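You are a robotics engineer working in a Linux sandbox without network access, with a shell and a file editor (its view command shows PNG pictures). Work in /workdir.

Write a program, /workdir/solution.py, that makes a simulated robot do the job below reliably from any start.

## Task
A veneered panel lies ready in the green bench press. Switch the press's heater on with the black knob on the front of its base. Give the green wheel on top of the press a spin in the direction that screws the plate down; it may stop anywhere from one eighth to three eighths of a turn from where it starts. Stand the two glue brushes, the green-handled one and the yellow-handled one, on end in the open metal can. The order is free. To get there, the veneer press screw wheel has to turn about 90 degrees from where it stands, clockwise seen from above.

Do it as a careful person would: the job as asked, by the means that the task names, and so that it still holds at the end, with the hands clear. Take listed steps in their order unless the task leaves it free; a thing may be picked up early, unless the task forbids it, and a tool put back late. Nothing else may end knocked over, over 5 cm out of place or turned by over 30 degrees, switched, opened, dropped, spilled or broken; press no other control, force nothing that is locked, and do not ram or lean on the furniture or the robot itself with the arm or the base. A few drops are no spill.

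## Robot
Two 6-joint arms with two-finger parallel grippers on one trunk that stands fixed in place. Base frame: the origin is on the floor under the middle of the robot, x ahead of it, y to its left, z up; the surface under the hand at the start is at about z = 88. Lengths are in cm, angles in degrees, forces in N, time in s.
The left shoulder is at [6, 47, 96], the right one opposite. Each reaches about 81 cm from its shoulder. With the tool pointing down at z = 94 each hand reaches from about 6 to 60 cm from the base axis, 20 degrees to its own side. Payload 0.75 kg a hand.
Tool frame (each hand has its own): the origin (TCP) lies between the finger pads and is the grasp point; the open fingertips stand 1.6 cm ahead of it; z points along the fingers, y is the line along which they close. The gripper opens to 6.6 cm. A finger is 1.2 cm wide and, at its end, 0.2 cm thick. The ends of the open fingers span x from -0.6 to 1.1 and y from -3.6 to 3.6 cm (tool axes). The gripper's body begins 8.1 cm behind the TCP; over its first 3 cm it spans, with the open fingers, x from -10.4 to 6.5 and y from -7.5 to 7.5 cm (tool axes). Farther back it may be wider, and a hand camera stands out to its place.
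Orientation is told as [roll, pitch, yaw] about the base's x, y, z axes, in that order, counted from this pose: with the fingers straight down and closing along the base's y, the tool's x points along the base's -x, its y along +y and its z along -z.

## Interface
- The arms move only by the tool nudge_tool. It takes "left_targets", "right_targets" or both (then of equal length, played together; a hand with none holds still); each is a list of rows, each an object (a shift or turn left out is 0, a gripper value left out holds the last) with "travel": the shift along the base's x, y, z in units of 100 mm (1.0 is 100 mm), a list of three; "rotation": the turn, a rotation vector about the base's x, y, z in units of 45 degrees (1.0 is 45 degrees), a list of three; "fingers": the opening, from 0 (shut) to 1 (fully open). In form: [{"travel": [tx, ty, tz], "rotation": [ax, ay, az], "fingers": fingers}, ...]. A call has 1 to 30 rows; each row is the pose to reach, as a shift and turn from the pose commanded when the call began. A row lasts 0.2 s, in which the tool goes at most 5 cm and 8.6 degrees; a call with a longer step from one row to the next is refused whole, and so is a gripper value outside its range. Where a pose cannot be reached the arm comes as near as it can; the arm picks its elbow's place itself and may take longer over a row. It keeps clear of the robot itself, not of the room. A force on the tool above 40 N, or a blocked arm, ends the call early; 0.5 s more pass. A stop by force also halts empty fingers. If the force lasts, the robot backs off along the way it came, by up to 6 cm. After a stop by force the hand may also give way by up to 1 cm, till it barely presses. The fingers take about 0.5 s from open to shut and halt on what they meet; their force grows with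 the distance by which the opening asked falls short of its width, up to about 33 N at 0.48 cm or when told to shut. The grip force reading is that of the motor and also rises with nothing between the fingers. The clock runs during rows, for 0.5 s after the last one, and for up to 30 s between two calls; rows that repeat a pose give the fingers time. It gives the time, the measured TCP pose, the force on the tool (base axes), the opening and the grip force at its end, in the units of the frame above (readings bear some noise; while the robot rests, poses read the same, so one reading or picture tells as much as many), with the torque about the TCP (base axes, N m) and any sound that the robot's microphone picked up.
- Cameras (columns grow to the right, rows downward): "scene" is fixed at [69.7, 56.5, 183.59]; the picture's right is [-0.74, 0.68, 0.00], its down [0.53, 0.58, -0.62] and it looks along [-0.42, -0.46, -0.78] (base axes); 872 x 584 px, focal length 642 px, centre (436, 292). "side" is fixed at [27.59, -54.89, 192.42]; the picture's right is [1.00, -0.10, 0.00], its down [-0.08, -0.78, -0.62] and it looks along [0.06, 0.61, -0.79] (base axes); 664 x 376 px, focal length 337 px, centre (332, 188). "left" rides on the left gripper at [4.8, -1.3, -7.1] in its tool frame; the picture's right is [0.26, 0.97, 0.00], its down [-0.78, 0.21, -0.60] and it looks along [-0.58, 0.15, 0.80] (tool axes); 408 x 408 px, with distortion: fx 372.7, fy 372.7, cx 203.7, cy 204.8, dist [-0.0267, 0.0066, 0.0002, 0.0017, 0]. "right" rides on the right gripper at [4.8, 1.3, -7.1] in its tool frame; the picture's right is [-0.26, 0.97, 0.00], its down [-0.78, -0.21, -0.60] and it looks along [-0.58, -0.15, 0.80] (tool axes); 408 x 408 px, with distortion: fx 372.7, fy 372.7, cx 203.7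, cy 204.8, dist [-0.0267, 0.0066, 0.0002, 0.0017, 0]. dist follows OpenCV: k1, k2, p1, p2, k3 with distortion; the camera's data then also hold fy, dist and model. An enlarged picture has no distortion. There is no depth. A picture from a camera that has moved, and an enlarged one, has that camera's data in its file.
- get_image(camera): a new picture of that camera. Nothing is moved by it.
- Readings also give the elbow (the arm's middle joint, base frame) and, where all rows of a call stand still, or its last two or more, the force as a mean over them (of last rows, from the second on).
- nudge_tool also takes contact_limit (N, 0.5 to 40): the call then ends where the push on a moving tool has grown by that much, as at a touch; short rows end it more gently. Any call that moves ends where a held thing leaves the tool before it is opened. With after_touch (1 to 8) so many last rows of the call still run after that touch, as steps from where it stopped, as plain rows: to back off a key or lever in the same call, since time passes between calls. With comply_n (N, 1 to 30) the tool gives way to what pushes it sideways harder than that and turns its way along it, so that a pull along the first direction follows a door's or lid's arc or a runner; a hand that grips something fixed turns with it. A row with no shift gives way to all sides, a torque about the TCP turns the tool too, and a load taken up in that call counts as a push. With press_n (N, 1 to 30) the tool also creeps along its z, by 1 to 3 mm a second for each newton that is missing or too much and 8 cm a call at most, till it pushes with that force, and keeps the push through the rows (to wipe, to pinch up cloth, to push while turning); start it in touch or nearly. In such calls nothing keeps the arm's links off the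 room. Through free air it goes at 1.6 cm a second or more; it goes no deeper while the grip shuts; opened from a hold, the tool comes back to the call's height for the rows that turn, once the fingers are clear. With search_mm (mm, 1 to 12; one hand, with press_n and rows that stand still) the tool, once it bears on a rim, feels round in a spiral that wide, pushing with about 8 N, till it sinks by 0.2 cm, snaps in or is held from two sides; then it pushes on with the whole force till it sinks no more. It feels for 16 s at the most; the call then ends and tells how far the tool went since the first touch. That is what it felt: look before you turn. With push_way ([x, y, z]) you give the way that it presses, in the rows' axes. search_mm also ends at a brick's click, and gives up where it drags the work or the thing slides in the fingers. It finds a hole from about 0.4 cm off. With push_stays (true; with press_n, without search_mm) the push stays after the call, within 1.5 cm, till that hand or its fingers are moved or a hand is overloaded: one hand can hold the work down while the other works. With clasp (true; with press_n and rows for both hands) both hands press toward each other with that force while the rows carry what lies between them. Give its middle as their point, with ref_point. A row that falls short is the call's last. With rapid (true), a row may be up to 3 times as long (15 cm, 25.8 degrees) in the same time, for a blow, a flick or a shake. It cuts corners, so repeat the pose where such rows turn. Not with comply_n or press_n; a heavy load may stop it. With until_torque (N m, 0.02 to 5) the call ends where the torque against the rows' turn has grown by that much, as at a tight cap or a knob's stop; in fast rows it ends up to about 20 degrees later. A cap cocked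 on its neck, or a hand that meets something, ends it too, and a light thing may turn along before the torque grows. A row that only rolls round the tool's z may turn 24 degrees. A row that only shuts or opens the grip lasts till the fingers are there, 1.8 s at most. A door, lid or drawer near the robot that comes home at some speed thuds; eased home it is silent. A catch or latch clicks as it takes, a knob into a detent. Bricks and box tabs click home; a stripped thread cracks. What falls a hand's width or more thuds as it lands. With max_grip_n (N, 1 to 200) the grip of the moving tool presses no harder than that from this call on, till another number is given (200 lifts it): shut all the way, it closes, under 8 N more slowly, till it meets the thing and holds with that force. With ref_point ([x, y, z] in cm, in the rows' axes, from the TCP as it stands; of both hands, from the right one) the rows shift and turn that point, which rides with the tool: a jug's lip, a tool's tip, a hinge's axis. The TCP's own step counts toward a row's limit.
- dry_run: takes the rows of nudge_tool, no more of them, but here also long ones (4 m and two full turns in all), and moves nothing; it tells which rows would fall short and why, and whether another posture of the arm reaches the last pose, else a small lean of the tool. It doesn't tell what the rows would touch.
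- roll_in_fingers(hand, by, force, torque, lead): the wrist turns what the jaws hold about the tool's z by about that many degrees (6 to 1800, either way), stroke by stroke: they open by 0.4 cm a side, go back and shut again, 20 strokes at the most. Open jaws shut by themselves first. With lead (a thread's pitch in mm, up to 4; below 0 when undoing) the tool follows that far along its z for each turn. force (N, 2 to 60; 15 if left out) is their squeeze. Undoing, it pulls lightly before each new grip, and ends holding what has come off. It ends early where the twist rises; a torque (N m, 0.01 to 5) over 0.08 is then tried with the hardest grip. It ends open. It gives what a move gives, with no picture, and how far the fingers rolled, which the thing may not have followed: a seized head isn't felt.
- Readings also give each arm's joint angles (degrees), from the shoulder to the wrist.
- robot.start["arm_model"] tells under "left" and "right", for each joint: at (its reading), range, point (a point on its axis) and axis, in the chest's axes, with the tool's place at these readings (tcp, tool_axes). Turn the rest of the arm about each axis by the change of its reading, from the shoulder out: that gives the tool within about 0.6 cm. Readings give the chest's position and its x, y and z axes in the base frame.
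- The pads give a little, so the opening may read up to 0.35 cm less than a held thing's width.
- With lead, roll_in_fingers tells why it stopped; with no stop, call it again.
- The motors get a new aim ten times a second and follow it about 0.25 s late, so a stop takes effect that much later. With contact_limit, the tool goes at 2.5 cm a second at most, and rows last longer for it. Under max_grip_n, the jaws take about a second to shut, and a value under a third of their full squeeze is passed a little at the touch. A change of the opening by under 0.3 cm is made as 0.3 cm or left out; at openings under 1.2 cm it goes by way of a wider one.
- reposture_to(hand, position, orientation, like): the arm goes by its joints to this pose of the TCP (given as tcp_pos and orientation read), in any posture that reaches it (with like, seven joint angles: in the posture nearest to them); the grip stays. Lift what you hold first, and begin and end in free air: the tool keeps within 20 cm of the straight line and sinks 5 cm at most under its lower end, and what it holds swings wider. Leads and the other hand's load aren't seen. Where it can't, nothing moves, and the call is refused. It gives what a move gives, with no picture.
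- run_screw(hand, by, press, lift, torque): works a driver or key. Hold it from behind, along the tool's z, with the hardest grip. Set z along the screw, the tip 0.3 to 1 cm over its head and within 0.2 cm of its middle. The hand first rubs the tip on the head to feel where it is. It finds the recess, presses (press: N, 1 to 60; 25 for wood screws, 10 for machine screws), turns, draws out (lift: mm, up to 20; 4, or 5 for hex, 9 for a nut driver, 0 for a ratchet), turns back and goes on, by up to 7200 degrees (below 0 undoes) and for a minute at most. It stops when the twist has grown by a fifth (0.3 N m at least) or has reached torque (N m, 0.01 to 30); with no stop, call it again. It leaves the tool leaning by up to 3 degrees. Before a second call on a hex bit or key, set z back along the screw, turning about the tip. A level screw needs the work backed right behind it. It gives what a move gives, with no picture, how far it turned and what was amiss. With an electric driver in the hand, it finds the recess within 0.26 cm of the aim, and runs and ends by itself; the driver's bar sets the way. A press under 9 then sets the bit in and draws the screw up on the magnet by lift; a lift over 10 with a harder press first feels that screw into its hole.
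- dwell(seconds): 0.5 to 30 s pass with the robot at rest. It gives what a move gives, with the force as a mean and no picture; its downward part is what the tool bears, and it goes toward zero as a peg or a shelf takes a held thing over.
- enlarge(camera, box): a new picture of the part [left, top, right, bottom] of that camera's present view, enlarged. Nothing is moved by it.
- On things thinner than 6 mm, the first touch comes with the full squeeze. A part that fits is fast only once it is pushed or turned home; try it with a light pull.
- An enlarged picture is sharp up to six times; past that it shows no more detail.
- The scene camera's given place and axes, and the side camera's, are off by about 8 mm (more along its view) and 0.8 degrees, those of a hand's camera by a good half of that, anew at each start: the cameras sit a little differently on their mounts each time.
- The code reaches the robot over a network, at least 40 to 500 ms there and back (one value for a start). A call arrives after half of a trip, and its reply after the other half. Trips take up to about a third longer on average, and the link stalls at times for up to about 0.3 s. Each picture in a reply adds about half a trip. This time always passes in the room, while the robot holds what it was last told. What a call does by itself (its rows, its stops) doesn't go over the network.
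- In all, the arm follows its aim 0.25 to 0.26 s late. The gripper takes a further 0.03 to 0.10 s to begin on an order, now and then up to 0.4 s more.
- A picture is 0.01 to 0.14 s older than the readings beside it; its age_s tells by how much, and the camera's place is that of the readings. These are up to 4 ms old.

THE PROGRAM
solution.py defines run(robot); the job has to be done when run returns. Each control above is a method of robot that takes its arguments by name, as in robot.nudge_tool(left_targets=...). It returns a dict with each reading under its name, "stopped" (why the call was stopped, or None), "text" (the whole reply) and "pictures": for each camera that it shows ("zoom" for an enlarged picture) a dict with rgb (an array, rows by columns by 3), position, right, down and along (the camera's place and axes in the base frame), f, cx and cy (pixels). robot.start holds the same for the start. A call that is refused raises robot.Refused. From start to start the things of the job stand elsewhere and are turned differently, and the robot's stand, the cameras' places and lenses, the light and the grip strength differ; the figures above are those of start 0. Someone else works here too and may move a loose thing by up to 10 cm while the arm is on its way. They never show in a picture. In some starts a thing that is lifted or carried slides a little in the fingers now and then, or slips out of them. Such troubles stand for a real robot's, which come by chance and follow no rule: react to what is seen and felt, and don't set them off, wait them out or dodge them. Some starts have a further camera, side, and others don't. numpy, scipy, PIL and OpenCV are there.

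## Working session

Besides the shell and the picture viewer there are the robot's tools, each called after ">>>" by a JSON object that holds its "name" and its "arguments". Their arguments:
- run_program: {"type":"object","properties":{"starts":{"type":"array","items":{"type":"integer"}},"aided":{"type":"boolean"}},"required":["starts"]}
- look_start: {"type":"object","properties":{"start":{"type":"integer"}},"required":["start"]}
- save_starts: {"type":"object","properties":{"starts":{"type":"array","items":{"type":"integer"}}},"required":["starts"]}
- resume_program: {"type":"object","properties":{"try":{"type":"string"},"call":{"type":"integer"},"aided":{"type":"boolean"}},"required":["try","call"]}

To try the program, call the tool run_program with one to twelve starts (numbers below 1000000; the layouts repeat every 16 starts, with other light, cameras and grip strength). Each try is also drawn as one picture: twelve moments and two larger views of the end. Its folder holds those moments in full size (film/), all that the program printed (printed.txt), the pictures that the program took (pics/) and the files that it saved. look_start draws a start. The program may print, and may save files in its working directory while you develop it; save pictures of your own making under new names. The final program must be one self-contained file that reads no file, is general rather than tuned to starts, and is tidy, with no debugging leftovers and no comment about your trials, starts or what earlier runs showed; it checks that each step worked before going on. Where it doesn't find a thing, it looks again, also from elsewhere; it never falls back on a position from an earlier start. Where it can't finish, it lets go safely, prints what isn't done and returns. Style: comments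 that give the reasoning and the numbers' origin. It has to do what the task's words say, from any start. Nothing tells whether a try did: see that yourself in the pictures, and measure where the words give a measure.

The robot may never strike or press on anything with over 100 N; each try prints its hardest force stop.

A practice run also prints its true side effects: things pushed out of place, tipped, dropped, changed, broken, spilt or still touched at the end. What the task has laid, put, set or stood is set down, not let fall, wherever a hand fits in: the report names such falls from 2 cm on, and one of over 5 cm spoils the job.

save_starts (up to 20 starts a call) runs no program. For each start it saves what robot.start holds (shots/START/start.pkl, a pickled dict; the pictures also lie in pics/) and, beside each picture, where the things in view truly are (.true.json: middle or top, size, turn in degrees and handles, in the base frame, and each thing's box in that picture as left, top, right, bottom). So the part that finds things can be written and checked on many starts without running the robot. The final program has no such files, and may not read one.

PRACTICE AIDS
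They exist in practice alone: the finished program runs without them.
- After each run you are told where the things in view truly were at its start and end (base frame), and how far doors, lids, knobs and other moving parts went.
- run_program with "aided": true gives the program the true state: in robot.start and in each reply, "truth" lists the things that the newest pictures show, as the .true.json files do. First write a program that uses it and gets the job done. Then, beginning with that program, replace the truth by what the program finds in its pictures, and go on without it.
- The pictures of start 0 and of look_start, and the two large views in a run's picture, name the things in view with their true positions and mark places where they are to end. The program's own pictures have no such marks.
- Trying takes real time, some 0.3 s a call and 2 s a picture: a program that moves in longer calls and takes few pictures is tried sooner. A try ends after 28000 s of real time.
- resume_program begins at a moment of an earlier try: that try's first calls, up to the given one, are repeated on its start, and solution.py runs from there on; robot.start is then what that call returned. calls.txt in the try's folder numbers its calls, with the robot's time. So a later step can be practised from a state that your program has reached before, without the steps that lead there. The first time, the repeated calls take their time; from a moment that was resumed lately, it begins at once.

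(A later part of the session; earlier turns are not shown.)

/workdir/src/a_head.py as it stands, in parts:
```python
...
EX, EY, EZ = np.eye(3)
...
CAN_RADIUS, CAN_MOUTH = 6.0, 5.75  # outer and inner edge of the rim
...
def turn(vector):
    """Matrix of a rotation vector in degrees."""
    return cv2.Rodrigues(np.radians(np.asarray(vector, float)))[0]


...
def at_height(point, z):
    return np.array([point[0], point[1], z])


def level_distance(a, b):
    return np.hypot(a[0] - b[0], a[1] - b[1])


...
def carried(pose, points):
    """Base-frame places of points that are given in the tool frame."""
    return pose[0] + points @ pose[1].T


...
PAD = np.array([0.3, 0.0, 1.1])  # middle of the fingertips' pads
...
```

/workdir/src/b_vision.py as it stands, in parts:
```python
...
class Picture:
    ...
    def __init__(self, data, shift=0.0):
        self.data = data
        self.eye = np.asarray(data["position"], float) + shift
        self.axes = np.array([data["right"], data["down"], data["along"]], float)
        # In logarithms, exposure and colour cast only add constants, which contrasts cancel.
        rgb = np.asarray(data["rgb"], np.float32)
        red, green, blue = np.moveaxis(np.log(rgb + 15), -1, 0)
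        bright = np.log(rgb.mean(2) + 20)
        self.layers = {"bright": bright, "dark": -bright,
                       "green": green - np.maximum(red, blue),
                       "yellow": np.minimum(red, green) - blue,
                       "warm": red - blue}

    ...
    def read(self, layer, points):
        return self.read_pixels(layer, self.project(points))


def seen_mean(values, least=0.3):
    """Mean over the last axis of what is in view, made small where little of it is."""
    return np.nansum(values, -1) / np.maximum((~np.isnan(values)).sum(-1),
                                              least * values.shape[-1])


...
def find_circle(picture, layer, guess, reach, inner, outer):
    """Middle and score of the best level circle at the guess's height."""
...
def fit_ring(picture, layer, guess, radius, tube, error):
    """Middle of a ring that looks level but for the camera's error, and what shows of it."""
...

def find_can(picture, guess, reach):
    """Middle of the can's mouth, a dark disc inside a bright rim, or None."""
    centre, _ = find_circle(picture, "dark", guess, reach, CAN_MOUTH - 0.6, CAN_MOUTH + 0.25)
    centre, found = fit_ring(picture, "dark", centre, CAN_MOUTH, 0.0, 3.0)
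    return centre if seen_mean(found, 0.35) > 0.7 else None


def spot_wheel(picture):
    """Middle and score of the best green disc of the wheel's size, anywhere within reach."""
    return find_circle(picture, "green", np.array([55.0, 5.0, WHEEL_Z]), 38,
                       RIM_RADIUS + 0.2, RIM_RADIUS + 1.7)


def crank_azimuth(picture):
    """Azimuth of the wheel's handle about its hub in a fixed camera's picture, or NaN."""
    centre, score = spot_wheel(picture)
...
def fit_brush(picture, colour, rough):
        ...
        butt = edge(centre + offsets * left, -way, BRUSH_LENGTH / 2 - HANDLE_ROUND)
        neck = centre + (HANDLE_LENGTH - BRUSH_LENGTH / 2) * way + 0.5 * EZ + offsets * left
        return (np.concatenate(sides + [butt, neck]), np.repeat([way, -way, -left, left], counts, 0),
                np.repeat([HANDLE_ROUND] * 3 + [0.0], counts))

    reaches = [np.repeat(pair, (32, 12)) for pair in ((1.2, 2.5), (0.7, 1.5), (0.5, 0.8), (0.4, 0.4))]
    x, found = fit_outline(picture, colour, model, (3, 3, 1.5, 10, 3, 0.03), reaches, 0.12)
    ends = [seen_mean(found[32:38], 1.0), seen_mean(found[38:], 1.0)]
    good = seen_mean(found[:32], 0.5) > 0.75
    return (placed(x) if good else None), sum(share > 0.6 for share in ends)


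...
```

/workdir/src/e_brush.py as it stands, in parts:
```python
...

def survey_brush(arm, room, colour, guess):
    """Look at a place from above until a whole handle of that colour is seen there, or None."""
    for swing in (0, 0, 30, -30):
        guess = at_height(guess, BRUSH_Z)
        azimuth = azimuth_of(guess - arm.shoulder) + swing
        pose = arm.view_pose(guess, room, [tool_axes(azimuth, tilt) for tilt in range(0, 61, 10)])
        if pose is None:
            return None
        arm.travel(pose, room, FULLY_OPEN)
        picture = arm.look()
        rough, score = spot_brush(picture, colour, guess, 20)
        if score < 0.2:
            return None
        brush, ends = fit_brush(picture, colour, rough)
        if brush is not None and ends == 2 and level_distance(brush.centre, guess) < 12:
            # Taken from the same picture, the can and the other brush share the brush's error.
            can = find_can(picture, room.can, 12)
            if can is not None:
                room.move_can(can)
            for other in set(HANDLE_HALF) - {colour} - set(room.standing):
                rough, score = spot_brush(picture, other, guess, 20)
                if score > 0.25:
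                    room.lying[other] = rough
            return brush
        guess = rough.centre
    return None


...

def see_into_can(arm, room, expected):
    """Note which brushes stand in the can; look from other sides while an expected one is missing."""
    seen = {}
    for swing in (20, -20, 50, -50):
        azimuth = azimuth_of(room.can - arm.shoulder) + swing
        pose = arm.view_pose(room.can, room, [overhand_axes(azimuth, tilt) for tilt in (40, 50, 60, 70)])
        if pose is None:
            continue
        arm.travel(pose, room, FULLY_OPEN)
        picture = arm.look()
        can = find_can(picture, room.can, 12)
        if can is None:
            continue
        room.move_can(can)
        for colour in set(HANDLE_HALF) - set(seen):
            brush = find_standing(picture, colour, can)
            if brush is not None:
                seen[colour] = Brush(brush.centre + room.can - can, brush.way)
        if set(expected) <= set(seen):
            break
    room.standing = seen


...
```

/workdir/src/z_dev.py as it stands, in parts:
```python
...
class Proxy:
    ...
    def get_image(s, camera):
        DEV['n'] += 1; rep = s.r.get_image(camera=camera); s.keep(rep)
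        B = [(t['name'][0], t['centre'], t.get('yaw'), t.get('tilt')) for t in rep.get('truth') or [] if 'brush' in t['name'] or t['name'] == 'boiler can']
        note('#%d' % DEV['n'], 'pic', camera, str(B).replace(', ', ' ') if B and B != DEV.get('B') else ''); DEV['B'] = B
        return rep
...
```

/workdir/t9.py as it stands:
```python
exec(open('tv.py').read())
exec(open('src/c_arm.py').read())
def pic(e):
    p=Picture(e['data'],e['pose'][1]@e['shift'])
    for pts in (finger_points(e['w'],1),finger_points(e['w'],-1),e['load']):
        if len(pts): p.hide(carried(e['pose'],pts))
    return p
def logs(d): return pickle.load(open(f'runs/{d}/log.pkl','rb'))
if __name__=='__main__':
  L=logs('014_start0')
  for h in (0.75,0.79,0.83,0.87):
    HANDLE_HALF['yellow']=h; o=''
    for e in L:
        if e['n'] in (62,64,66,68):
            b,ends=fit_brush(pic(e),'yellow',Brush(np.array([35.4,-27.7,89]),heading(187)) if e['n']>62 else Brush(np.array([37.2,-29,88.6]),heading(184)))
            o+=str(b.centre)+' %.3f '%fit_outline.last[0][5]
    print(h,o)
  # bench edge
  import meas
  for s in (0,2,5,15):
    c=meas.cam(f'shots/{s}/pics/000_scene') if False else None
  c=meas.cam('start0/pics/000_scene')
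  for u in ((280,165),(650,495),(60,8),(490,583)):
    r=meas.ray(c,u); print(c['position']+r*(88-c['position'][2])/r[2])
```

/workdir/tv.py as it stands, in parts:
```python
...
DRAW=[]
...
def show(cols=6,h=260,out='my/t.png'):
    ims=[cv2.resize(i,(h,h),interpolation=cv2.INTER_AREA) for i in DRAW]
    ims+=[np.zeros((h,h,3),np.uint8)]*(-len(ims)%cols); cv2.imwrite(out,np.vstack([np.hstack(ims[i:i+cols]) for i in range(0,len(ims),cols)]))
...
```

View /workdir/my/t.png

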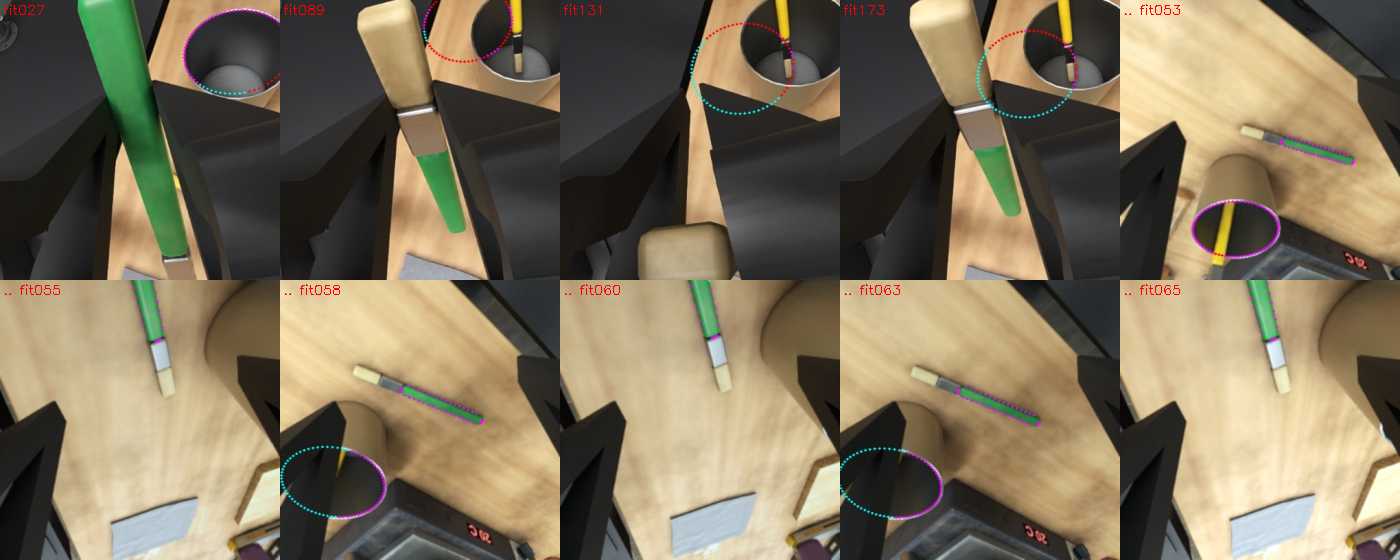

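```bash
cd /workdir && cat > t14.py <<'EOF'
# can finder on logged hand pictures
exec(open('t9.py').read().split("if __name__")[0])
import glob,os
def dataset(pat):
    D=[]
    for d in sorted(glob.glob('runs/'+pat)):
        if not os.path.exists(d+'/log.pkl'): continue
        for e in logs(d[5:]):
            if 'boiler can' not in e['truth']: continue
            C=at_height(e['truth']['boiler can']['centre'],99); dist=level_distance(e['pose'][0],C); z=e['pose'][0][2]
            held=len(e['load'])>0 and e['w']<2.4
            kind=None
            if held and z>112 and e['pose'][1][2,0]>0.3: kind='look' if dist>10 else 'hover'
            elif held and z<110 and dist<9 and e['pose'][1][2,0]>0.3: kind='down'
            elif e['by']=='see_into_can': kind='into'
            elif e['by']=='survey_brush': kind='survey'
            if kind: D.append((kind,d[5:],e,C))
    return D
if __name__=='__main__':
    rng=np.random.default_rng(0); res={}; bad=[]
    for kind,d,e,C in dataset(sys.argv[1]):
        if kind not in sys.argv[2]: continue
        r=find_can(pic(e),C+np.r_[rng.normal(size=2)*1.0,0],5 if kind in('hover','down') else 12)
        err=None if r is None else level_distance(r,C)
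        res.setdefault(kind,[]).append('--' if r is None else '%.1f'%err)
        if r is None or err>3.5 or len(sys.argv)>3: im=DRAW[-1]; cv2.putText(im,'%s #%d %s'%(d,e['n'],res[kind][-1]),(3,400),0,0.6,(0,255,255),2); bad.append(im)
    for k,v in res.items(): print(k,' '.join(v))
    DRAW[:]=bad[:18]
    if DRAW: show(6,235)
EOF
python3 - <<'EOF'
s=open('/workdir/src/b_vision.py').read()
s=s.replace('''                       "warm": red - blue}''','''                       "warm": red - blue,
                       "hollow": blue - red - 0.3 * bright}''')
a=s.index('def find_can('); b=s.index('def spot_wheel(')
s=s[:a]+'''def find_can(picture, guess, reach):
    """Middle of the can's mouth in a hand's picture, or None.

    Its inside is greyer and darker than what lies around it. It may seem 3 cm too high or low.
    """
    best = (0.65, None)
    for rise in (0.0, -2.0, 2.0):
        centre, _ = find_circle(picture, "hollow", guess + rise * EZ, reach, CAN_MOUTH - 0.5, CAN_MOUTH + 0.7)
        centre, found = fit_ring(picture, "dark", centre, CAN_MOUTH, 0.0, 3.0)
        if np.nansum(found) >= 12 and abs(centre[2] - guess[2]) < 4.5:
            best = max(best, (seen_mean(found, 0.22) + np.nansum(found) / 500, centre), key=lambda entry: entry[0])
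    return best[1]


'''+s[b:]
s=s.replace("good = seen_mean(found[:32], 0.5) > 0.75","good = seen_mean(found[:32], 0.3) > 0.75")
open('/workdir/src/b_vision.py','w').write(s)
EOF
python3 t14.py '01[456]*' look,hover,into
```

```text
look 2.2 -- -- -- -- 0.9 0.6 1.4 2.0 0.9 0.7 1.6 1.0 0.9 0.8 0.8 0.9 0.8 1.0 0.9 1.0 0.9 0.9 0.9 0.9 0.9 0.9 0.5 0.6 1.6 1.4
hover 0.6 0.0 1.5 1.5 0.5 -- 0.4 -- -- 1.2 1.3
into 2.1 0.6 0.7 2.0 1.1 1.7 1.7 0.6 0.6 1.6 1.6
```

```bash
cd /workdir && python3 t14.py '01[56]*' hover,down all
```

```text
hover 0.6 0.0 1.5 1.6 0.5 -- 0.4 0.4 -- 1.2 1.1
down 0.6 -- 1.3 1.4 -- 1.8 -- 0.5 0.4 0.4 --
```

View /workdir/my/t.png

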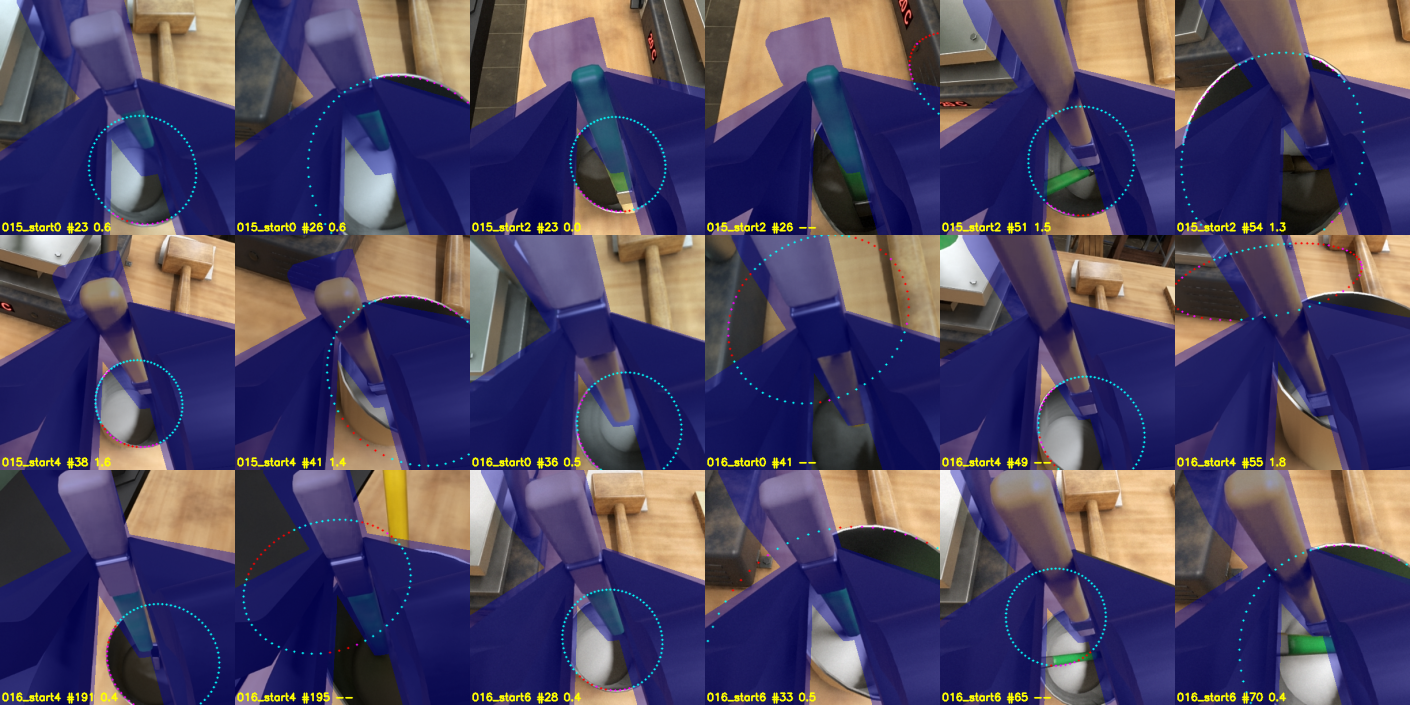

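```bash
cd /workdir && cat > t15.py <<'EOF'
exec(open('t14.py').read().split("if __name__")[0])
import matplotlib; matplotlib.use('Agg')
EOF
cat > t15.py <<'EOF'
exec(open('t14.py').read().split("if __name__")[0])
for d,n,c,sign,length,tilt in (('016_start0',32,'yellow',-1,14.5,20),('016_start0',34,'yellow',-1,14.5,20),('016_start0',36,'yellow',-1,14.5,20),('016_start4',24,'green',1,14.5,0),('016_start4',49,'yellow',1,14.5,20),('016_start4',89,'green',-1,14.5,20)):
    e={e['n']:e for e in logs(d)}[n]; e=dict(e,load=[]); p=pic(e)
    tilts=tilt+np.arange(-15.,40,2); end=np.array([length-6.5*(sign>0),0,0.5]); P=np.array([PAD-turn(EY*t)@end for t in tilts])
    v=p.read(c,carried(e['pose'],P+np.linspace(-.4,.4,5)[:,None,None]*EY)); print(d,n,' '.join('%2.0f'%(10*x) for x in np.fmax.reduce(v,0)))
print(' '*13,' '.join('%2d'%abs(x) for x in np.arange(-15,40,2)))
EOF
python3 t15.py
```

```text
Traceback (most recent call last):
  File "/workdir/t15.py", line 1, in <module>
    exec(open('t14.py').read().split("if __name__")[0])
    ~~~~^^^^^^^^^^^^^^^^^^^^^^^^^^^^^^^^^^^^^^^^^^^^^^^
  File "<string>", line 2
    exec(open('t9.py').read().split("
                                    ^
SyntaxError: unterminated string literal (detected at line 2)
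```

```bash
cd /workdir && ls && wc -l src/* && cat mk.sh && cat src/a_head.py
```

```text
__pycache__
crop.py
e1.py
e2.py
e3.py
e4.py
e5.py
e6.py
final.py
kin.py
lib0.py
lib1.py
meas.py
mk.sh
mont.py
my
pics
plan1.py
runs
shots
solution.py
src
start0
summ.py
t1.py
t10.py
t11.py
t12.py
t13.py
t14.py
t15.py
t2.py
t3.py
t4.py
t5.py
t6.py
t7.py
t8.py
t9.py
tile.py
tr.sh
tv.py
vis1.py
vis2.py
vis3.py
  131 src/a_head.py
  375 src/b_vision.py
  254 src/c_arm.py
  195 src/d_job.py
  345 src/e_brush.py
   60 src/z_dev.py
 1360 total
#!/bin/bash
cd /workdir; cat src/[a-y]_*.py > final.py
if [ "$1" = final ]; then cp final.py solution.py; else cat final.py src/z_dev.py > solution.py; echo "PARTS='${1:-wkb}'" >> solution.py; fi
python3 -m py_compile solution.py && wc -l solution.py
"""Turn the veneer press's wheel, switch its heater on and stand two glue brushes in the can.

The fixed cameras are a few centimetres off at the bench, and the hand lies up to 2 cm and
6 degrees from where its motors read it. So the fixed cameras only tell where to look. Each
grasp is aimed with the hand's own camera, from nearly the posture of the grasp, where the same
error lies on camera and fingers and drops out. Heights are found by touch.

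Lengths are in cm, angles in degrees. A pose is (place of the TCP, matrix of the tool's axes).
"""
import functools
from collections import namedtuple

import cv2
import numpy as np

EX, EY, EZ = np.eye(3)
BENCH = 88.0  # from the task

# Sizes of the things, measured in enlarged pictures.
WHEEL_Z, RIM_RADIUS, RIM_TUBE = 122.3, 10.2, 0.8  # middle line and half thickness of the rim
CRANK_RADIUS, CRANK_HEIGHT = 7.2, 5.5  # the wheel's black handle: from the hub, over the rim
KNOB_FROM_WHEEL = np.array([-15.0, 13.0, -30.7])  # to the middle of the knob's white plate
PLATE_HALF = 2.5
KNOB_FRONT = 2.7  # the knob's bar stands out this far from the plate
KNOB_ON = 45.0  # the pointer stands at -45 for off and at its stop, +45, for on
CAN_RADIUS, CAN_MOUTH = 6.0, 5.75  # outer and inner edge of the rim
CAN_FLOOR, CAN_TOP = BENCH + 0.5, BENCH + 11.0
BRUSH_LENGTH, HANDLE_LENGTH = 19.5, 13.0  # then 3 cm of ferrule and 3.5 cm of bristles
BRUSH_Z = BENCH + 0.6  # axis of a lying brush
HANDLE_HALF = {"green": 0.70, "yellow": 0.80}  # half the handles' widths
HANDLE_LEVEL = {"green": 0.15, "yellow": 0.7}  # a handle's layer is above this, wood's is below
HANDLE_HEIGHT, HANDLE_ROUND = 1.0, 0.35  # and the radius of their edges


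class Trouble(Exception):
    """An attempt cannot go on; the text tells why."""


# ---------------------------------------------------------------------------------- geometry

def turn(vector):
    """Matrix of a rotation vector in degrees."""
    return cv2.Rodrigues(np.radians(np.asarray(vector, float)))[0]


def turn_between(start, end):
    """Rotation vector, in degrees, that takes one set of axes to another."""
    return np.degrees(cv2.Rodrigues(end @ start.T)[0].ravel())


def unit(vectors):
    return vectors / np.linalg.norm(vectors, axis=-1, keepdims=True)


def heading(azimuth):
    """Level unit vector(s) for azimuth(s) counted from +x toward +y."""
    a = np.radians(azimuth)
    return np.stack([np.cos(a), np.sin(a), np.zeros_like(a)], -1)


def azimuth_of(vector):
    return np.degrees(np.arctan2(vector[1], vector[0]))


def wrap(angle):
    return (angle + 180) % 360 - 180


def at_height(point, z):
    return np.array([point[0], point[1], z])


def level_distance(a, b):
    return np.hypot(a[0] - b[0], a[1] - b[1])


def tool_axes(azimuth, tilt):
    """Fingers tilted from straight down toward an azimuth, the camera on their near side."""
    return turn(EZ * azimuth) @ turn(-EY * tilt) @ np.diag([-1.0, 1.0, -1.0])


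def overhand_axes(azimuth, tilt):
    """The same with the camera on the far side, which is on top of tilted fingers."""
    return tool_axes(azimuth, tilt) @ turn(EZ * 180)


def carried(pose, points):
    """Base-frame places of points that are given in the tool frame."""
    return pose[0] + points @ pose[1].T


def shifted(pose, by):
    return pose[0] + by, pose[1]


def lattice(xs, ys, zs):
    return np.array([(x, y, z) for x in xs for y in ys for z in zs], float)


def raster(centre, across, down, reach, step):
    """A square raster of points in the plane that two unit vectors span."""
    ticks = np.arange(-reach, reach + step / 2, step)
    return centre + ticks[None, :, None] * across + ticks[:, None, None] * down


# ------------------------------------------------------------------------- shape of the hand

# Sections of a finger as (z, x from, x to, y from, y to; y from its pad), and the hull of rail,
# camera, motor and wrist: from the task's figures and from pictures of the hand.
FINGER = ((1.6, -0.2, 0.85, 0.0, 0.15), (-0.5, -0.9, 1.3, 0.1, 0.95), (-2.5, -1.5, 1.9, 0.3, 1.8),
          (-5.0, -2.4, 2.7, 0.5, 2.6))
HAND_BODY = np.concatenate([
    lattice((-1.8, 2.0), np.linspace(-7.5, 7.5, 7), (-8.1, -10.8)),
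    lattice((4.8, 6.5), (-2.5, 0.0, 2.5), (-7.0, -9.0)),
    lattice((-10.4,), (-2.2, 2.2), (-9.5,)), lattice((-11.8,), (-2.2, 2.2), (-12.0,)),
    lattice((-7.0,), (-2.2, 2.2), (-11.3, -14.0)),
    lattice((-4.0, 3.0), (-3.5, 3.5), (-14.0, -18.0, -22.0))])
FULLY_OPEN = 6.6
PAD = np.array([0.3, 0.0, 1.1])  # middle of the fingertips' pads


def finger_points(opening, side):
    return np.array([(x, side * (opening / 2 + out), z) for z, x0, x1, y0, y1 in FINGER
                     for x in (x0, x1) for out in (y0, y1)])


@functools.lru_cache(None)
def hand_points(opening):
    return np.concatenate([finger_points(opening, 1), finger_points(opening, -1), HAND_BODY])
```

```bash
cd /workdir && cat src/b_vision.py
```

```text
# ---------------------------------------------------------------------------------- pictures

class Picture:
    """One picture with its camera. Whatever is read outside it or behind the hand is NaN."""

    def __init__(self, data, shift=0.0):
        self.data = data
        self.eye = np.asarray(data["position"], float) + shift
        self.axes = np.array([data["right"], data["down"], data["along"]], float)
        # In logarithms, exposure and colour cast only add constants, which contrasts cancel.
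        rgb = np.asarray(data["rgb"], np.float32)
        red, green, blue = np.moveaxis(np.log(rgb + 15), -1, 0)
        bright = np.log(rgb.mean(2) + 20)
        self.layers = {"bright": bright, "dark": -bright,
                       "green": green - np.maximum(red, blue),
                       "yellow": np.minimum(red, green) - blue,
                       "warm": red - blue,
                       "hollow": blue - red - 0.3 * bright}

    def project(self, points):
        data = self.data
        local = (points - self.eye) @ self.axes.T
        depth = np.where(local[..., 2] > 0.5, local[..., 2], np.nan)
        x, y = local[..., 0] / depth, local[..., 1] / depth
        if data.get("dist") is not None:
            k1, k2, p1, p2, k3 = data["dist"]
            r = np.minimum(x * x + y * y, 1.0)  # the polynomial folds back far outside the view
            radial = 1 + r * (k1 + r * (k2 + r * k3))
            x, y = (x * radial + 2 * p1 * x * y + p2 * (r + 2 * x * x),
                    y * radial + p1 * (r + 2 * y * y) + 2 * p2 * x * y)
        focal_y = data.get("fy") or data["f"]
        return np.stack([data["cx"] + data["f"] * x, data["cy"] + focal_y * y], -1) - 0.5

    def hide(self, points):
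        """Blank what lies behind the convex hull of some points."""
        pixels = self.project(points)
        hull = cv2.convexHull(pixels[~np.isnan(pixels[:, 0])].round().astype(np.int32))
        mask = np.zeros(self.layers["bright"].shape, np.uint8)
        cv2.fillConvexPoly(mask, hull, 1)
        mask = cv2.dilate(mask, np.ones((9, 9), np.uint8)) > 0
        for layer in self.layers.values():
            layer[mask] = np.nan

    def read_pixels(self, layer, pixels):
        rows = np.nan_to_num(pixels, nan=-9.0).astype(np.float32).reshape(-1, pixels.shape[-2], 2)
        values = cv2.remap(self.layers[layer], rows, None, cv2.INTER_LINEAR,
                           borderMode=cv2.BORDER_CONSTANT, borderValue=float("nan"))
        return values.reshape(pixels.shape[:-1])

    def read(self, layer, points):
        return self.read_pixels(layer, self.project(points))


def seen_mean(values, least=0.3):
    """Mean over the last axis of what is in view, made small where little of it is."""
    return np.nansum(values, -1) / np.maximum((~np.isnan(values)).sum(-1),
                                              least * values.shape[-1])


def camera_shift(views):
    """How far a hand camera sits from its given place, in the tool frame.

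    Pictures of the open, dark fingers tell it: their edges, moved by the right amount, have
    the brighter side outward all along. Three ever finer rasters are searched.
    """
    tip = np.array([[0.85, 3.45, 1.6], [0.85, 3.3, 1.6], [-0.17, 3.3, 1.6]])
    edges = ((tip[0] + [0.45, 0.78, -2.0], tip[0]), (tip[1], tip[2]),
             (tip[2], tip[2] + [-0.81, 0.23, -2.5]))
    points = np.concatenate([np.linspace(a, b, 14)[1:-1] for a, b in edges])
    ways = np.repeat([unit(b - a) for a, b in edges], 12, 0)
    points, ways = np.r_[points, points * [1, -1, 1]], np.r_[ways, -ways * [1, -1, 1]]
    shift = np.zeros(3)
    for reach, count, gap in ((1.0, 21, 4.0), (0.12, 13, 1.5), (0.02, 7, 1.5)):
        ticks = np.linspace(-reach, reach, count)
        score = 0.0
        for picture, pose in views:
            tried = shift + lattice(ticks, ticks, 2 * ticks) @ views[0][0].axes @ views[0][1][1]
            along = (picture.project(carried(pose, points + 0.05 * ways))
                     - picture.project(carried(pose, points)))
            inward = unit(along[:, ::-1] * [1, -1]) * gap
            pixels = picture.project(carried(pose, points - tried[:, None]))
            contrast = (picture.read_pixels("bright", pixels - inward)
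                        - picture.read_pixels("bright", pixels + inward))
            score = score + np.tanh(np.nan_to_num(contrast)).mean(1)
        shift = tried[score.argmax()]
    return shift


def fit_outline(picture, layer, model, spread, reaches, least_step):
    """Move a model until its outline lies on the edges where a layer falls off outward.

    model(x) gives points on the middle line of the thing's edge, their tangents (anticlockwise
    as seen) and the edge's radius. x starts at zero and is drawn back to it by `spread`, its
    standard deviations. Each round looks `reach` cm to both sides of the outline.
    Returns x and, for each point, 1 if it lies on an edge, 0 if not, NaN if it is out of view.
    """
    def outline(x):
        points, tangents, radius = model(x)
        outward = unit(np.cross(points - picture.eye, tangents))
        return points + np.reshape(radius, (-1, 1)) * outward, outward

    spread = np.asarray(spread, float)
    x = np.zeros(len(spread))
    ticks = np.linspace(-1, 1, 41)
    for reach in reaches:
        points, outward = outline(x)
        pixels = picture.project(points)
        normal = picture.project(points + np.reshape(reach, (-1, 1)) * outward) - pixels
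        span = np.maximum(np.linalg.norm(normal, axis=1), 5.0)
        normal = np.nan_to_num(unit(normal))
        profile = picture.read_pixels(
            layer, pixels[:, None] + ticks[:, None] * (normal * span[:, None])[:, None])
        steps = np.nan_to_num(profile[:, :-8] - profile[:, 8:])
        peak = steps.max(1, keepdims=True)
        near_peak = abs(np.arange(33) - steps.argmax(1)[:, None]) < 8
        weights = np.clip(steps - 0.6 * peak, 0, None) * near_peak + 1e-9
        edges = pixels + normal * (span * (weights @ ticks[4:-4]) / weights.sum(1))[:, None]
        in_view = ~np.isnan(profile[:, 16:25]).any(1)
        used = in_view & (peak[:, 0] > least_step)

        def misses(trial):
            return np.nan_to_num(((picture.project(outline(trial)[0]) - edges) * normal).sum(1))

        for _ in range(5):  # Gauss-Newton; far-off edges belong to other things and count less
            miss = misses(x)
            slopes = np.stack([misses(x + d) - miss for d in np.diag(spread) * 1e-3]) * 1e3
            trust = used / (1 + (miss / np.nan_to_num(0.2 * span, nan=1.0)) ** 2)
            x = x - spread * np.linalg.solve((slopes * trust) @ slopes.T + np.eye(len(x)),
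                                             (slopes * trust) @ miss + x / spread)
    return x, np.where(in_view, used & (abs(misses(x)) < 2.0), np.nan)


def best_shift(picture, layer, inside, outside, shifts):
    """The shift of a pattern at which a layer is higher inside than outside at most points."""
    contrast = (picture.read(layer, inside + shifts[:, None])
                - picture.read(layer, outside + shifts[:, None]))
    score = seen_mean(np.tanh(4 * contrast), 0.5)
    return shifts[score.argmax()], score.max()


def find_circle(picture, layer, guess, reach, inner, outer):
    """Middle and score of the best level circle at the guess's height."""
    ring = heading(np.arange(0, 360, 7.5))
    for step in (0.45, 0.1):
        centres = raster(guess, EX, EY, reach, step).reshape(-1, 3)
        guess, score = best_shift(picture, layer, inner * ring, outer * ring, centres)
        reach = 1.5 * step
    return guess, score


def fit_ring(picture, layer, guess, radius, tube, error):
    """Middle of a ring that looks level but for the camera's error, and what shows of it."""
    angles = np.arange(0, 360, 5.0)

    def model(x):
        tilt = turn([x[3], x[4], 0]).T
        return guess + x[:3] + radius * heading(angles) @ tilt, heading(angles + 90) @ tilt, tube

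    x, found = fit_outline(picture, layer, model, (3, 3, error / 2, error, error),
                           (1.2, 0.7, 0.4, 0.3), 0.15)
    return guess + x[:3], found


# --------------------------------------------------------------------- the things in pictures

def find_can(picture, guess, reach):
    """Middle of the can's mouth in a hand's picture, or None.

    Its inside is greyer and darker than what lies around it. It may seem 3 cm too high or low.
    """
    best = (0.65, None)
    for rise in (0.0, -2.0, 2.0):
        centre, _ = find_circle(picture, "hollow", guess + rise * EZ, reach, CAN_MOUTH - 0.5, CAN_MOUTH + 0.7)
        centre, found = fit_ring(picture, "dark", centre, CAN_MOUTH, 0.0, 3.0)
        if np.nansum(found) >= 12 and abs(centre[2] - guess[2]) < 4.5:
            best = max(best, (seen_mean(found, 0.22) + np.nansum(found) / 500, centre), key=lambda entry: entry[0])
    return best[1]


def spot_wheel(picture):
    """Middle and score of the best green disc of the wheel's size, anywhere within reach."""
    return find_circle(picture, "green", np.array([55.0, 5.0, WHEEL_Z]), 38,
                       RIM_RADIUS + 0.2, RIM_RADIUS + 1.7)


def crank_azimuth(picture):
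    """Azimuth of the wheel's handle about its hub in a fixed camera's picture, or NaN."""
    centre, score = spot_wheel(picture)
    if score < 0.3:
        return np.nan
    centre, _ = fit_ring(picture, "green", centre, RIM_RADIUS, RIM_TUBE, 1.0)
    # The handle is a dark post with brighter flanks.
    angles = np.arange(0.0, 360.0)
    posts = (centre + CRANK_RADIUS * heading(angles)[:, None]
             + np.linspace(0.6, CRANK_HEIGHT - 0.3, 10)[:, None] * EZ)
    across = unit(np.cross(posts - picture.eye, EZ))
    left, inner_left, inner_right, right = (picture.read("bright", posts + out * across)
                                            for out in (-1.4, -0.35, 0.35, 1.4))
    score = seen_mean(np.tanh(2 * np.minimum(left - inner_left, right - inner_right)), 0.8)
    if score.max() < 0.3:
        return np.nan
    apart = wrap(angles - angles[score.argmax()])
    weights = np.clip(score - 0.7 * score.max(), 0, None) * (abs(apart) < 25)
    return angles[score.argmax()] + weights @ apart / weights.sum()


def find_crank(picture, guess, reach):
    """Foot of the wheel's handle as the hand sees it from the side, or None."""
    heights = np.linspace(0.7, CRANK_HEIGHT - 0.6, 12)
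    radii = np.interp(heights, (0, 3.2), (0.6, 0.9))  # it is slimmer at the foot
    left = unit(np.cross(EZ, guess - picture.eye))
    ends = np.array([-0.3, 0.0, 0.3])[:, None] * left
    post = np.concatenate([heights[:, None] * EZ, heights[:, None] * EZ,
                           CRANK_HEIGHT * EZ + ends, ends])
    counts = (12, 12, 3, 3)
    outward = np.repeat([left, -left, EZ, -EZ], counts, 0)
    radius = np.r_[radii, radii, np.full(6, 0.1)]
    edge = post + radius[:, None] * outward
    ticks = np.arange(-reach, reach + 0.1, 0.3)
    shifts = lattice(ticks[::4], ticks, ticks) @ np.array([np.cross(left, EZ), left, EZ])
    foot, _ = best_shift(picture, "dark", edge - 0.35 * outward, edge + 0.35 * outward, guess + shifts)

    def model(x):
        lean = turn(x[3] * np.cross(left, EZ)).T
        return foot + x[:3] + post @ lean, np.repeat([-EZ, EZ, left, -left], counts, 0) @ lean, radius

    x, found = fit_outline(picture, "dark", model, (2, 2, 2, 4), (0.6, 0.4, 0.25), 0.2)
    return foot + x[:3] if seen_mean(found, 0.5) > 0.7 else None


def find_plate(picture, guess, axes):
    """Middle and axes (x into the press) of the white square behind the knob, or None."""
    plane = raster(guess, axes[:, 1], axes[:, 2], 9.0, 0.1)
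    view = picture.read("bright", plane)
    if np.isnan(view).mean() > 0.95:
        return None
    view = np.where(np.isnan(view), np.nanmedian(view), view).astype(np.float32)
    matches = []
    for scale in np.arange(0.75, 1.35, 0.05):  # the plate may be nearer or farther than thought
        half = int(32 * scale)
        v, u = np.mgrid[-half:half + 1, -half:half + 1] * 0.1 / scale
        pattern = (np.maximum(abs(u), abs(v)) < PLATE_HALF) & (np.hypot(u, v) > 1.5)
        _, match, _, (column, row) = cv2.minMaxLoc(
            cv2.matchTemplate(view, pattern.astype(np.float32), cv2.TM_CCOEFF_NORMED))
        matches.append((match, picture.eye + (plane[row + half, column + half] - picture.eye) / scale))
    centre = max(matches, key=lambda entry: entry[0])[1]
    outward = np.repeat([EY, -EY, EZ, -EZ], 24, 0)
    tangents = np.cross(outward, EX)
    square = PLATE_HALF * (outward + np.tile(np.linspace(-0.92, 0.92, 24), 4)[:, None] * tangents)

    def model(x):
        tried = turn(x[3:]) @ axes
        return centre + x[:3] + square @ tried.T, tangents @ tried.T, 0.0

    x, found = fit_outline(picture, "bright", model, (2, 2, 2, 4, 4, 4), (0.5, 0.25, 0.15), 0.2)
    return (centre + x[:3], turn(x[3:]) @ axes) if np.nansum(found) >= 45 else None


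def pointer_angle(picture, plate, axes):
    """Angle of the white line on the knob's bar, clockwise from straight up, or None."""
    angles = np.arange(-70.0, 71.0)
    way = np.array([turn(axes[:, 0] * angle) @ axes[:, 2] for angle in angles])[:, None]
    line = plate - KNOB_FRONT * axes[:, 0] + np.linspace(0.35, 0.85, 6)[:, None] * way
    aside = 0.27 * np.cross(way, axes[:, 0])
    flanks = (picture.read("bright", line + aside) + picture.read("bright", line - aside)) / 2
    score = seen_mean(picture.read("bright", line) - flanks, 1.0)
    weights = np.clip(score - 0.7 * score.max(), 0, None)
    return weights @ angles / weights.sum() if score.max() > 0.5 else None


Brush = namedtuple("Brush", "centre way")  # way: unit vector from the handle toward the bristles


def brush_points(brush):
    return brush.centre + np.linspace(-0.5, 0.5, 14)[:, None] * BRUSH_LENGTH * brush.way


def spot_brush(picture, colour, guess, reach):
    """The best strip of a handle's size and colour on the bench, as a rough Brush and a score."""
    step = 0.3
    plane = raster(guess, EX, EY, reach + HANDLE_LENGTH / 2, step)
    view = picture.read(colour, plane)
    in_view = (~np.isnan(view)).astype(np.float32)
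    view = np.nan_to_num(view)
    v, u = np.mgrid[-25:26, -25:26] * step
    best = (-np.inf, guess, EX)
    for way in heading(np.arange(0, 180, 4.0)):
        along, across = u * way[0] + v * way[1], v * way[0] - u * way[1]
        means = []
        for offset in (-1.8, 1.8, 0.0):
            strip = (np.clip((HANDLE_LENGTH / 2 - abs(along)) / step + 0.5, 0, 1)
                     * np.clip((0.45 - abs(across - offset)) / step + 0.5, 0, 1))
            strip = (strip / strip.sum()).astype(np.float32)
            total, share = (cv2.filter2D(image, -1, strip, borderType=cv2.BORDER_CONSTANT)
                            for image in (view, in_view))
            means.append(np.where(share > 0.4, total / np.maximum(share, 0.4), np.nan))
        # Weighted by the share in view, the strip does not slip under a finger or off the picture.
        score = np.nan_to_num(means[2] - np.maximum(means[0], means[1])) * (0.7 + 0.3 * share)
        if score.max() > best[0]:
            best = (score.max(), plane.reshape(-1, 3)[score.argmax()], way)
    score, middle, way = best
    # The ferrule is grey, so it is less warm in colour than the wood beside it.
    beyond = middle + 0.4 * EZ + np.linspace(6.8, 9.2, 9)[:, None] * np.array([[way], [-way]])
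    aside = 2.0 * np.cross(EZ, way)
    grey = seen_mean((picture.read("warm", beyond + aside) + picture.read("warm", beyond - aside))
                     / 2 - picture.read("warm", beyond))
    way = way if grey[0] >= grey[1] else -way
    return Brush(middle + (BRUSH_LENGTH - HANDLE_LENGTH) / 2 * way, way), score


def fit_brush(picture, colour, rough):
    """Fit the handle's outline. Returns the Brush, or None, and how many of its ends show.

    The handle is a box with rounded edges: an inner box, grown by the rounding's radius.
    """
    stations = np.linspace(1.2, HANDLE_LENGTH - 0.8, 16)[:, None] - BRUSH_LENGTH / 2
    offsets = np.linspace(-0.25, 0.25, 6)[:, None]
    counts = (16, 16, 6, 6)

    def placed(x):
        rise = rough.way[2] + np.radians(x[4])
        return Brush(rough.centre + x[:3], unit(heading(azimuth_of(rough.way) + x[3]) + rise * EZ))

    def model(x):
        centre, way = placed(x)
        left = unit(np.cross(EZ, way))
        half = HANDLE_HALF[colour] + x[5] - HANDLE_ROUND
        up = (HANDLE_HEIGHT / 2 - HANDLE_ROUND) * EZ

        def edge(middle, outward, depth):
            """The inner box's upper or lower edge, whichever stands out as seen."""
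            middle = middle + depth * outward
            return middle - up * np.tanh(((picture.eye - middle) @ outward))[:, None]

        sides = [edge(centre + stations * way, side * left, half) for side in (-1, 1)]
        butt = edge(centre + offsets * left, -way, BRUSH_LENGTH / 2 - HANDLE_ROUND)
        neck = centre + (HANDLE_LENGTH - BRUSH_LENGTH / 2) * way + 0.5 * EZ + offsets * left
        return (np.concatenate(sides + [butt, neck]), np.repeat([way, -way, -left, left], counts, 0),
                np.repeat([HANDLE_ROUND] * 3 + [0.0], counts))

    reaches = [np.repeat(pair, (32, 12)) for pair in ((1.2, 2.5), (0.7, 1.5), (0.5, 0.8), (0.4, 0.4))]
    x, found = fit_outline(picture, colour, model, (3, 3, 1.5, 10, 3, 0.03), reaches, 0.12)
    ends = [seen_mean(found[32:38], 1.0), seen_mean(found[38:], 1.0)]
    good = seen_mean(found[:32], 0.3) > 0.75
    return (placed(x) if good else None), sum(share > 0.6 for share in ends)


def find_standing(picture, colour, can):
    """The brush of that colour that stands on the can's floor and leans on its rim, or None.

    All places of the foot and of the touch on the rim are tried, with either end down. The
    handle's colour has to show inside the can, which a brush that lies near it cannot do.
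    """
    floor = raster(np.zeros(3), EX, EY, 5.0, 0.5).reshape(-1, 3)
    feet = at_height(can, can[2] + CAN_FLOOR - CAN_TOP) + floor[np.linalg.norm(floor, axis=1) < 5.1]
    along = np.linspace(0.6, HANDLE_LENGTH - 0.6, 14)[:, None]
    best = (0.0, None)
    for rest in can + (CAN_MOUTH - 0.7) * heading(np.arange(0, 360, 4.0)):
        up = unit(rest - feet)
        for sign, handle in ((-1, along), (1, BRUSH_LENGTH - along)):
            points = feet[:, None] + handle * up[:, None]
            sight = points - picture.eye
            aside = 1.4 * unit(np.cross(sight, up[:, None]))
            flanks = np.fmax(picture.read(colour, points + aside), picture.read(colour, points - aside))
            excess = picture.read(colour, points) - np.fmax(flanks + 0.12, HANDLE_LEVEL[colour])
            # What lies under the rim shows only through the mouth.
            crossing = picture.eye + sight * (can[2] - picture.eye[2]) / sight[..., 2:]
            under = points[..., 2] < can[2]
            hidden = under & (np.linalg.norm(crossing - can, axis=-1) > CAN_MOUTH)
            matches = np.where(hidden, np.nan, np.tanh(8 * excess))
            score = np.nansum(matches, 1) * (np.nansum(matches * under, 1) > 1.5)
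            if score.max() > best[0]:
                k = score.argmax()
                best = score.max(), Brush(feet[k] + BRUSH_LENGTH / 2 * up[k], -sign * up[k])
    return best[1] if best[0] > 4.5 else None
```

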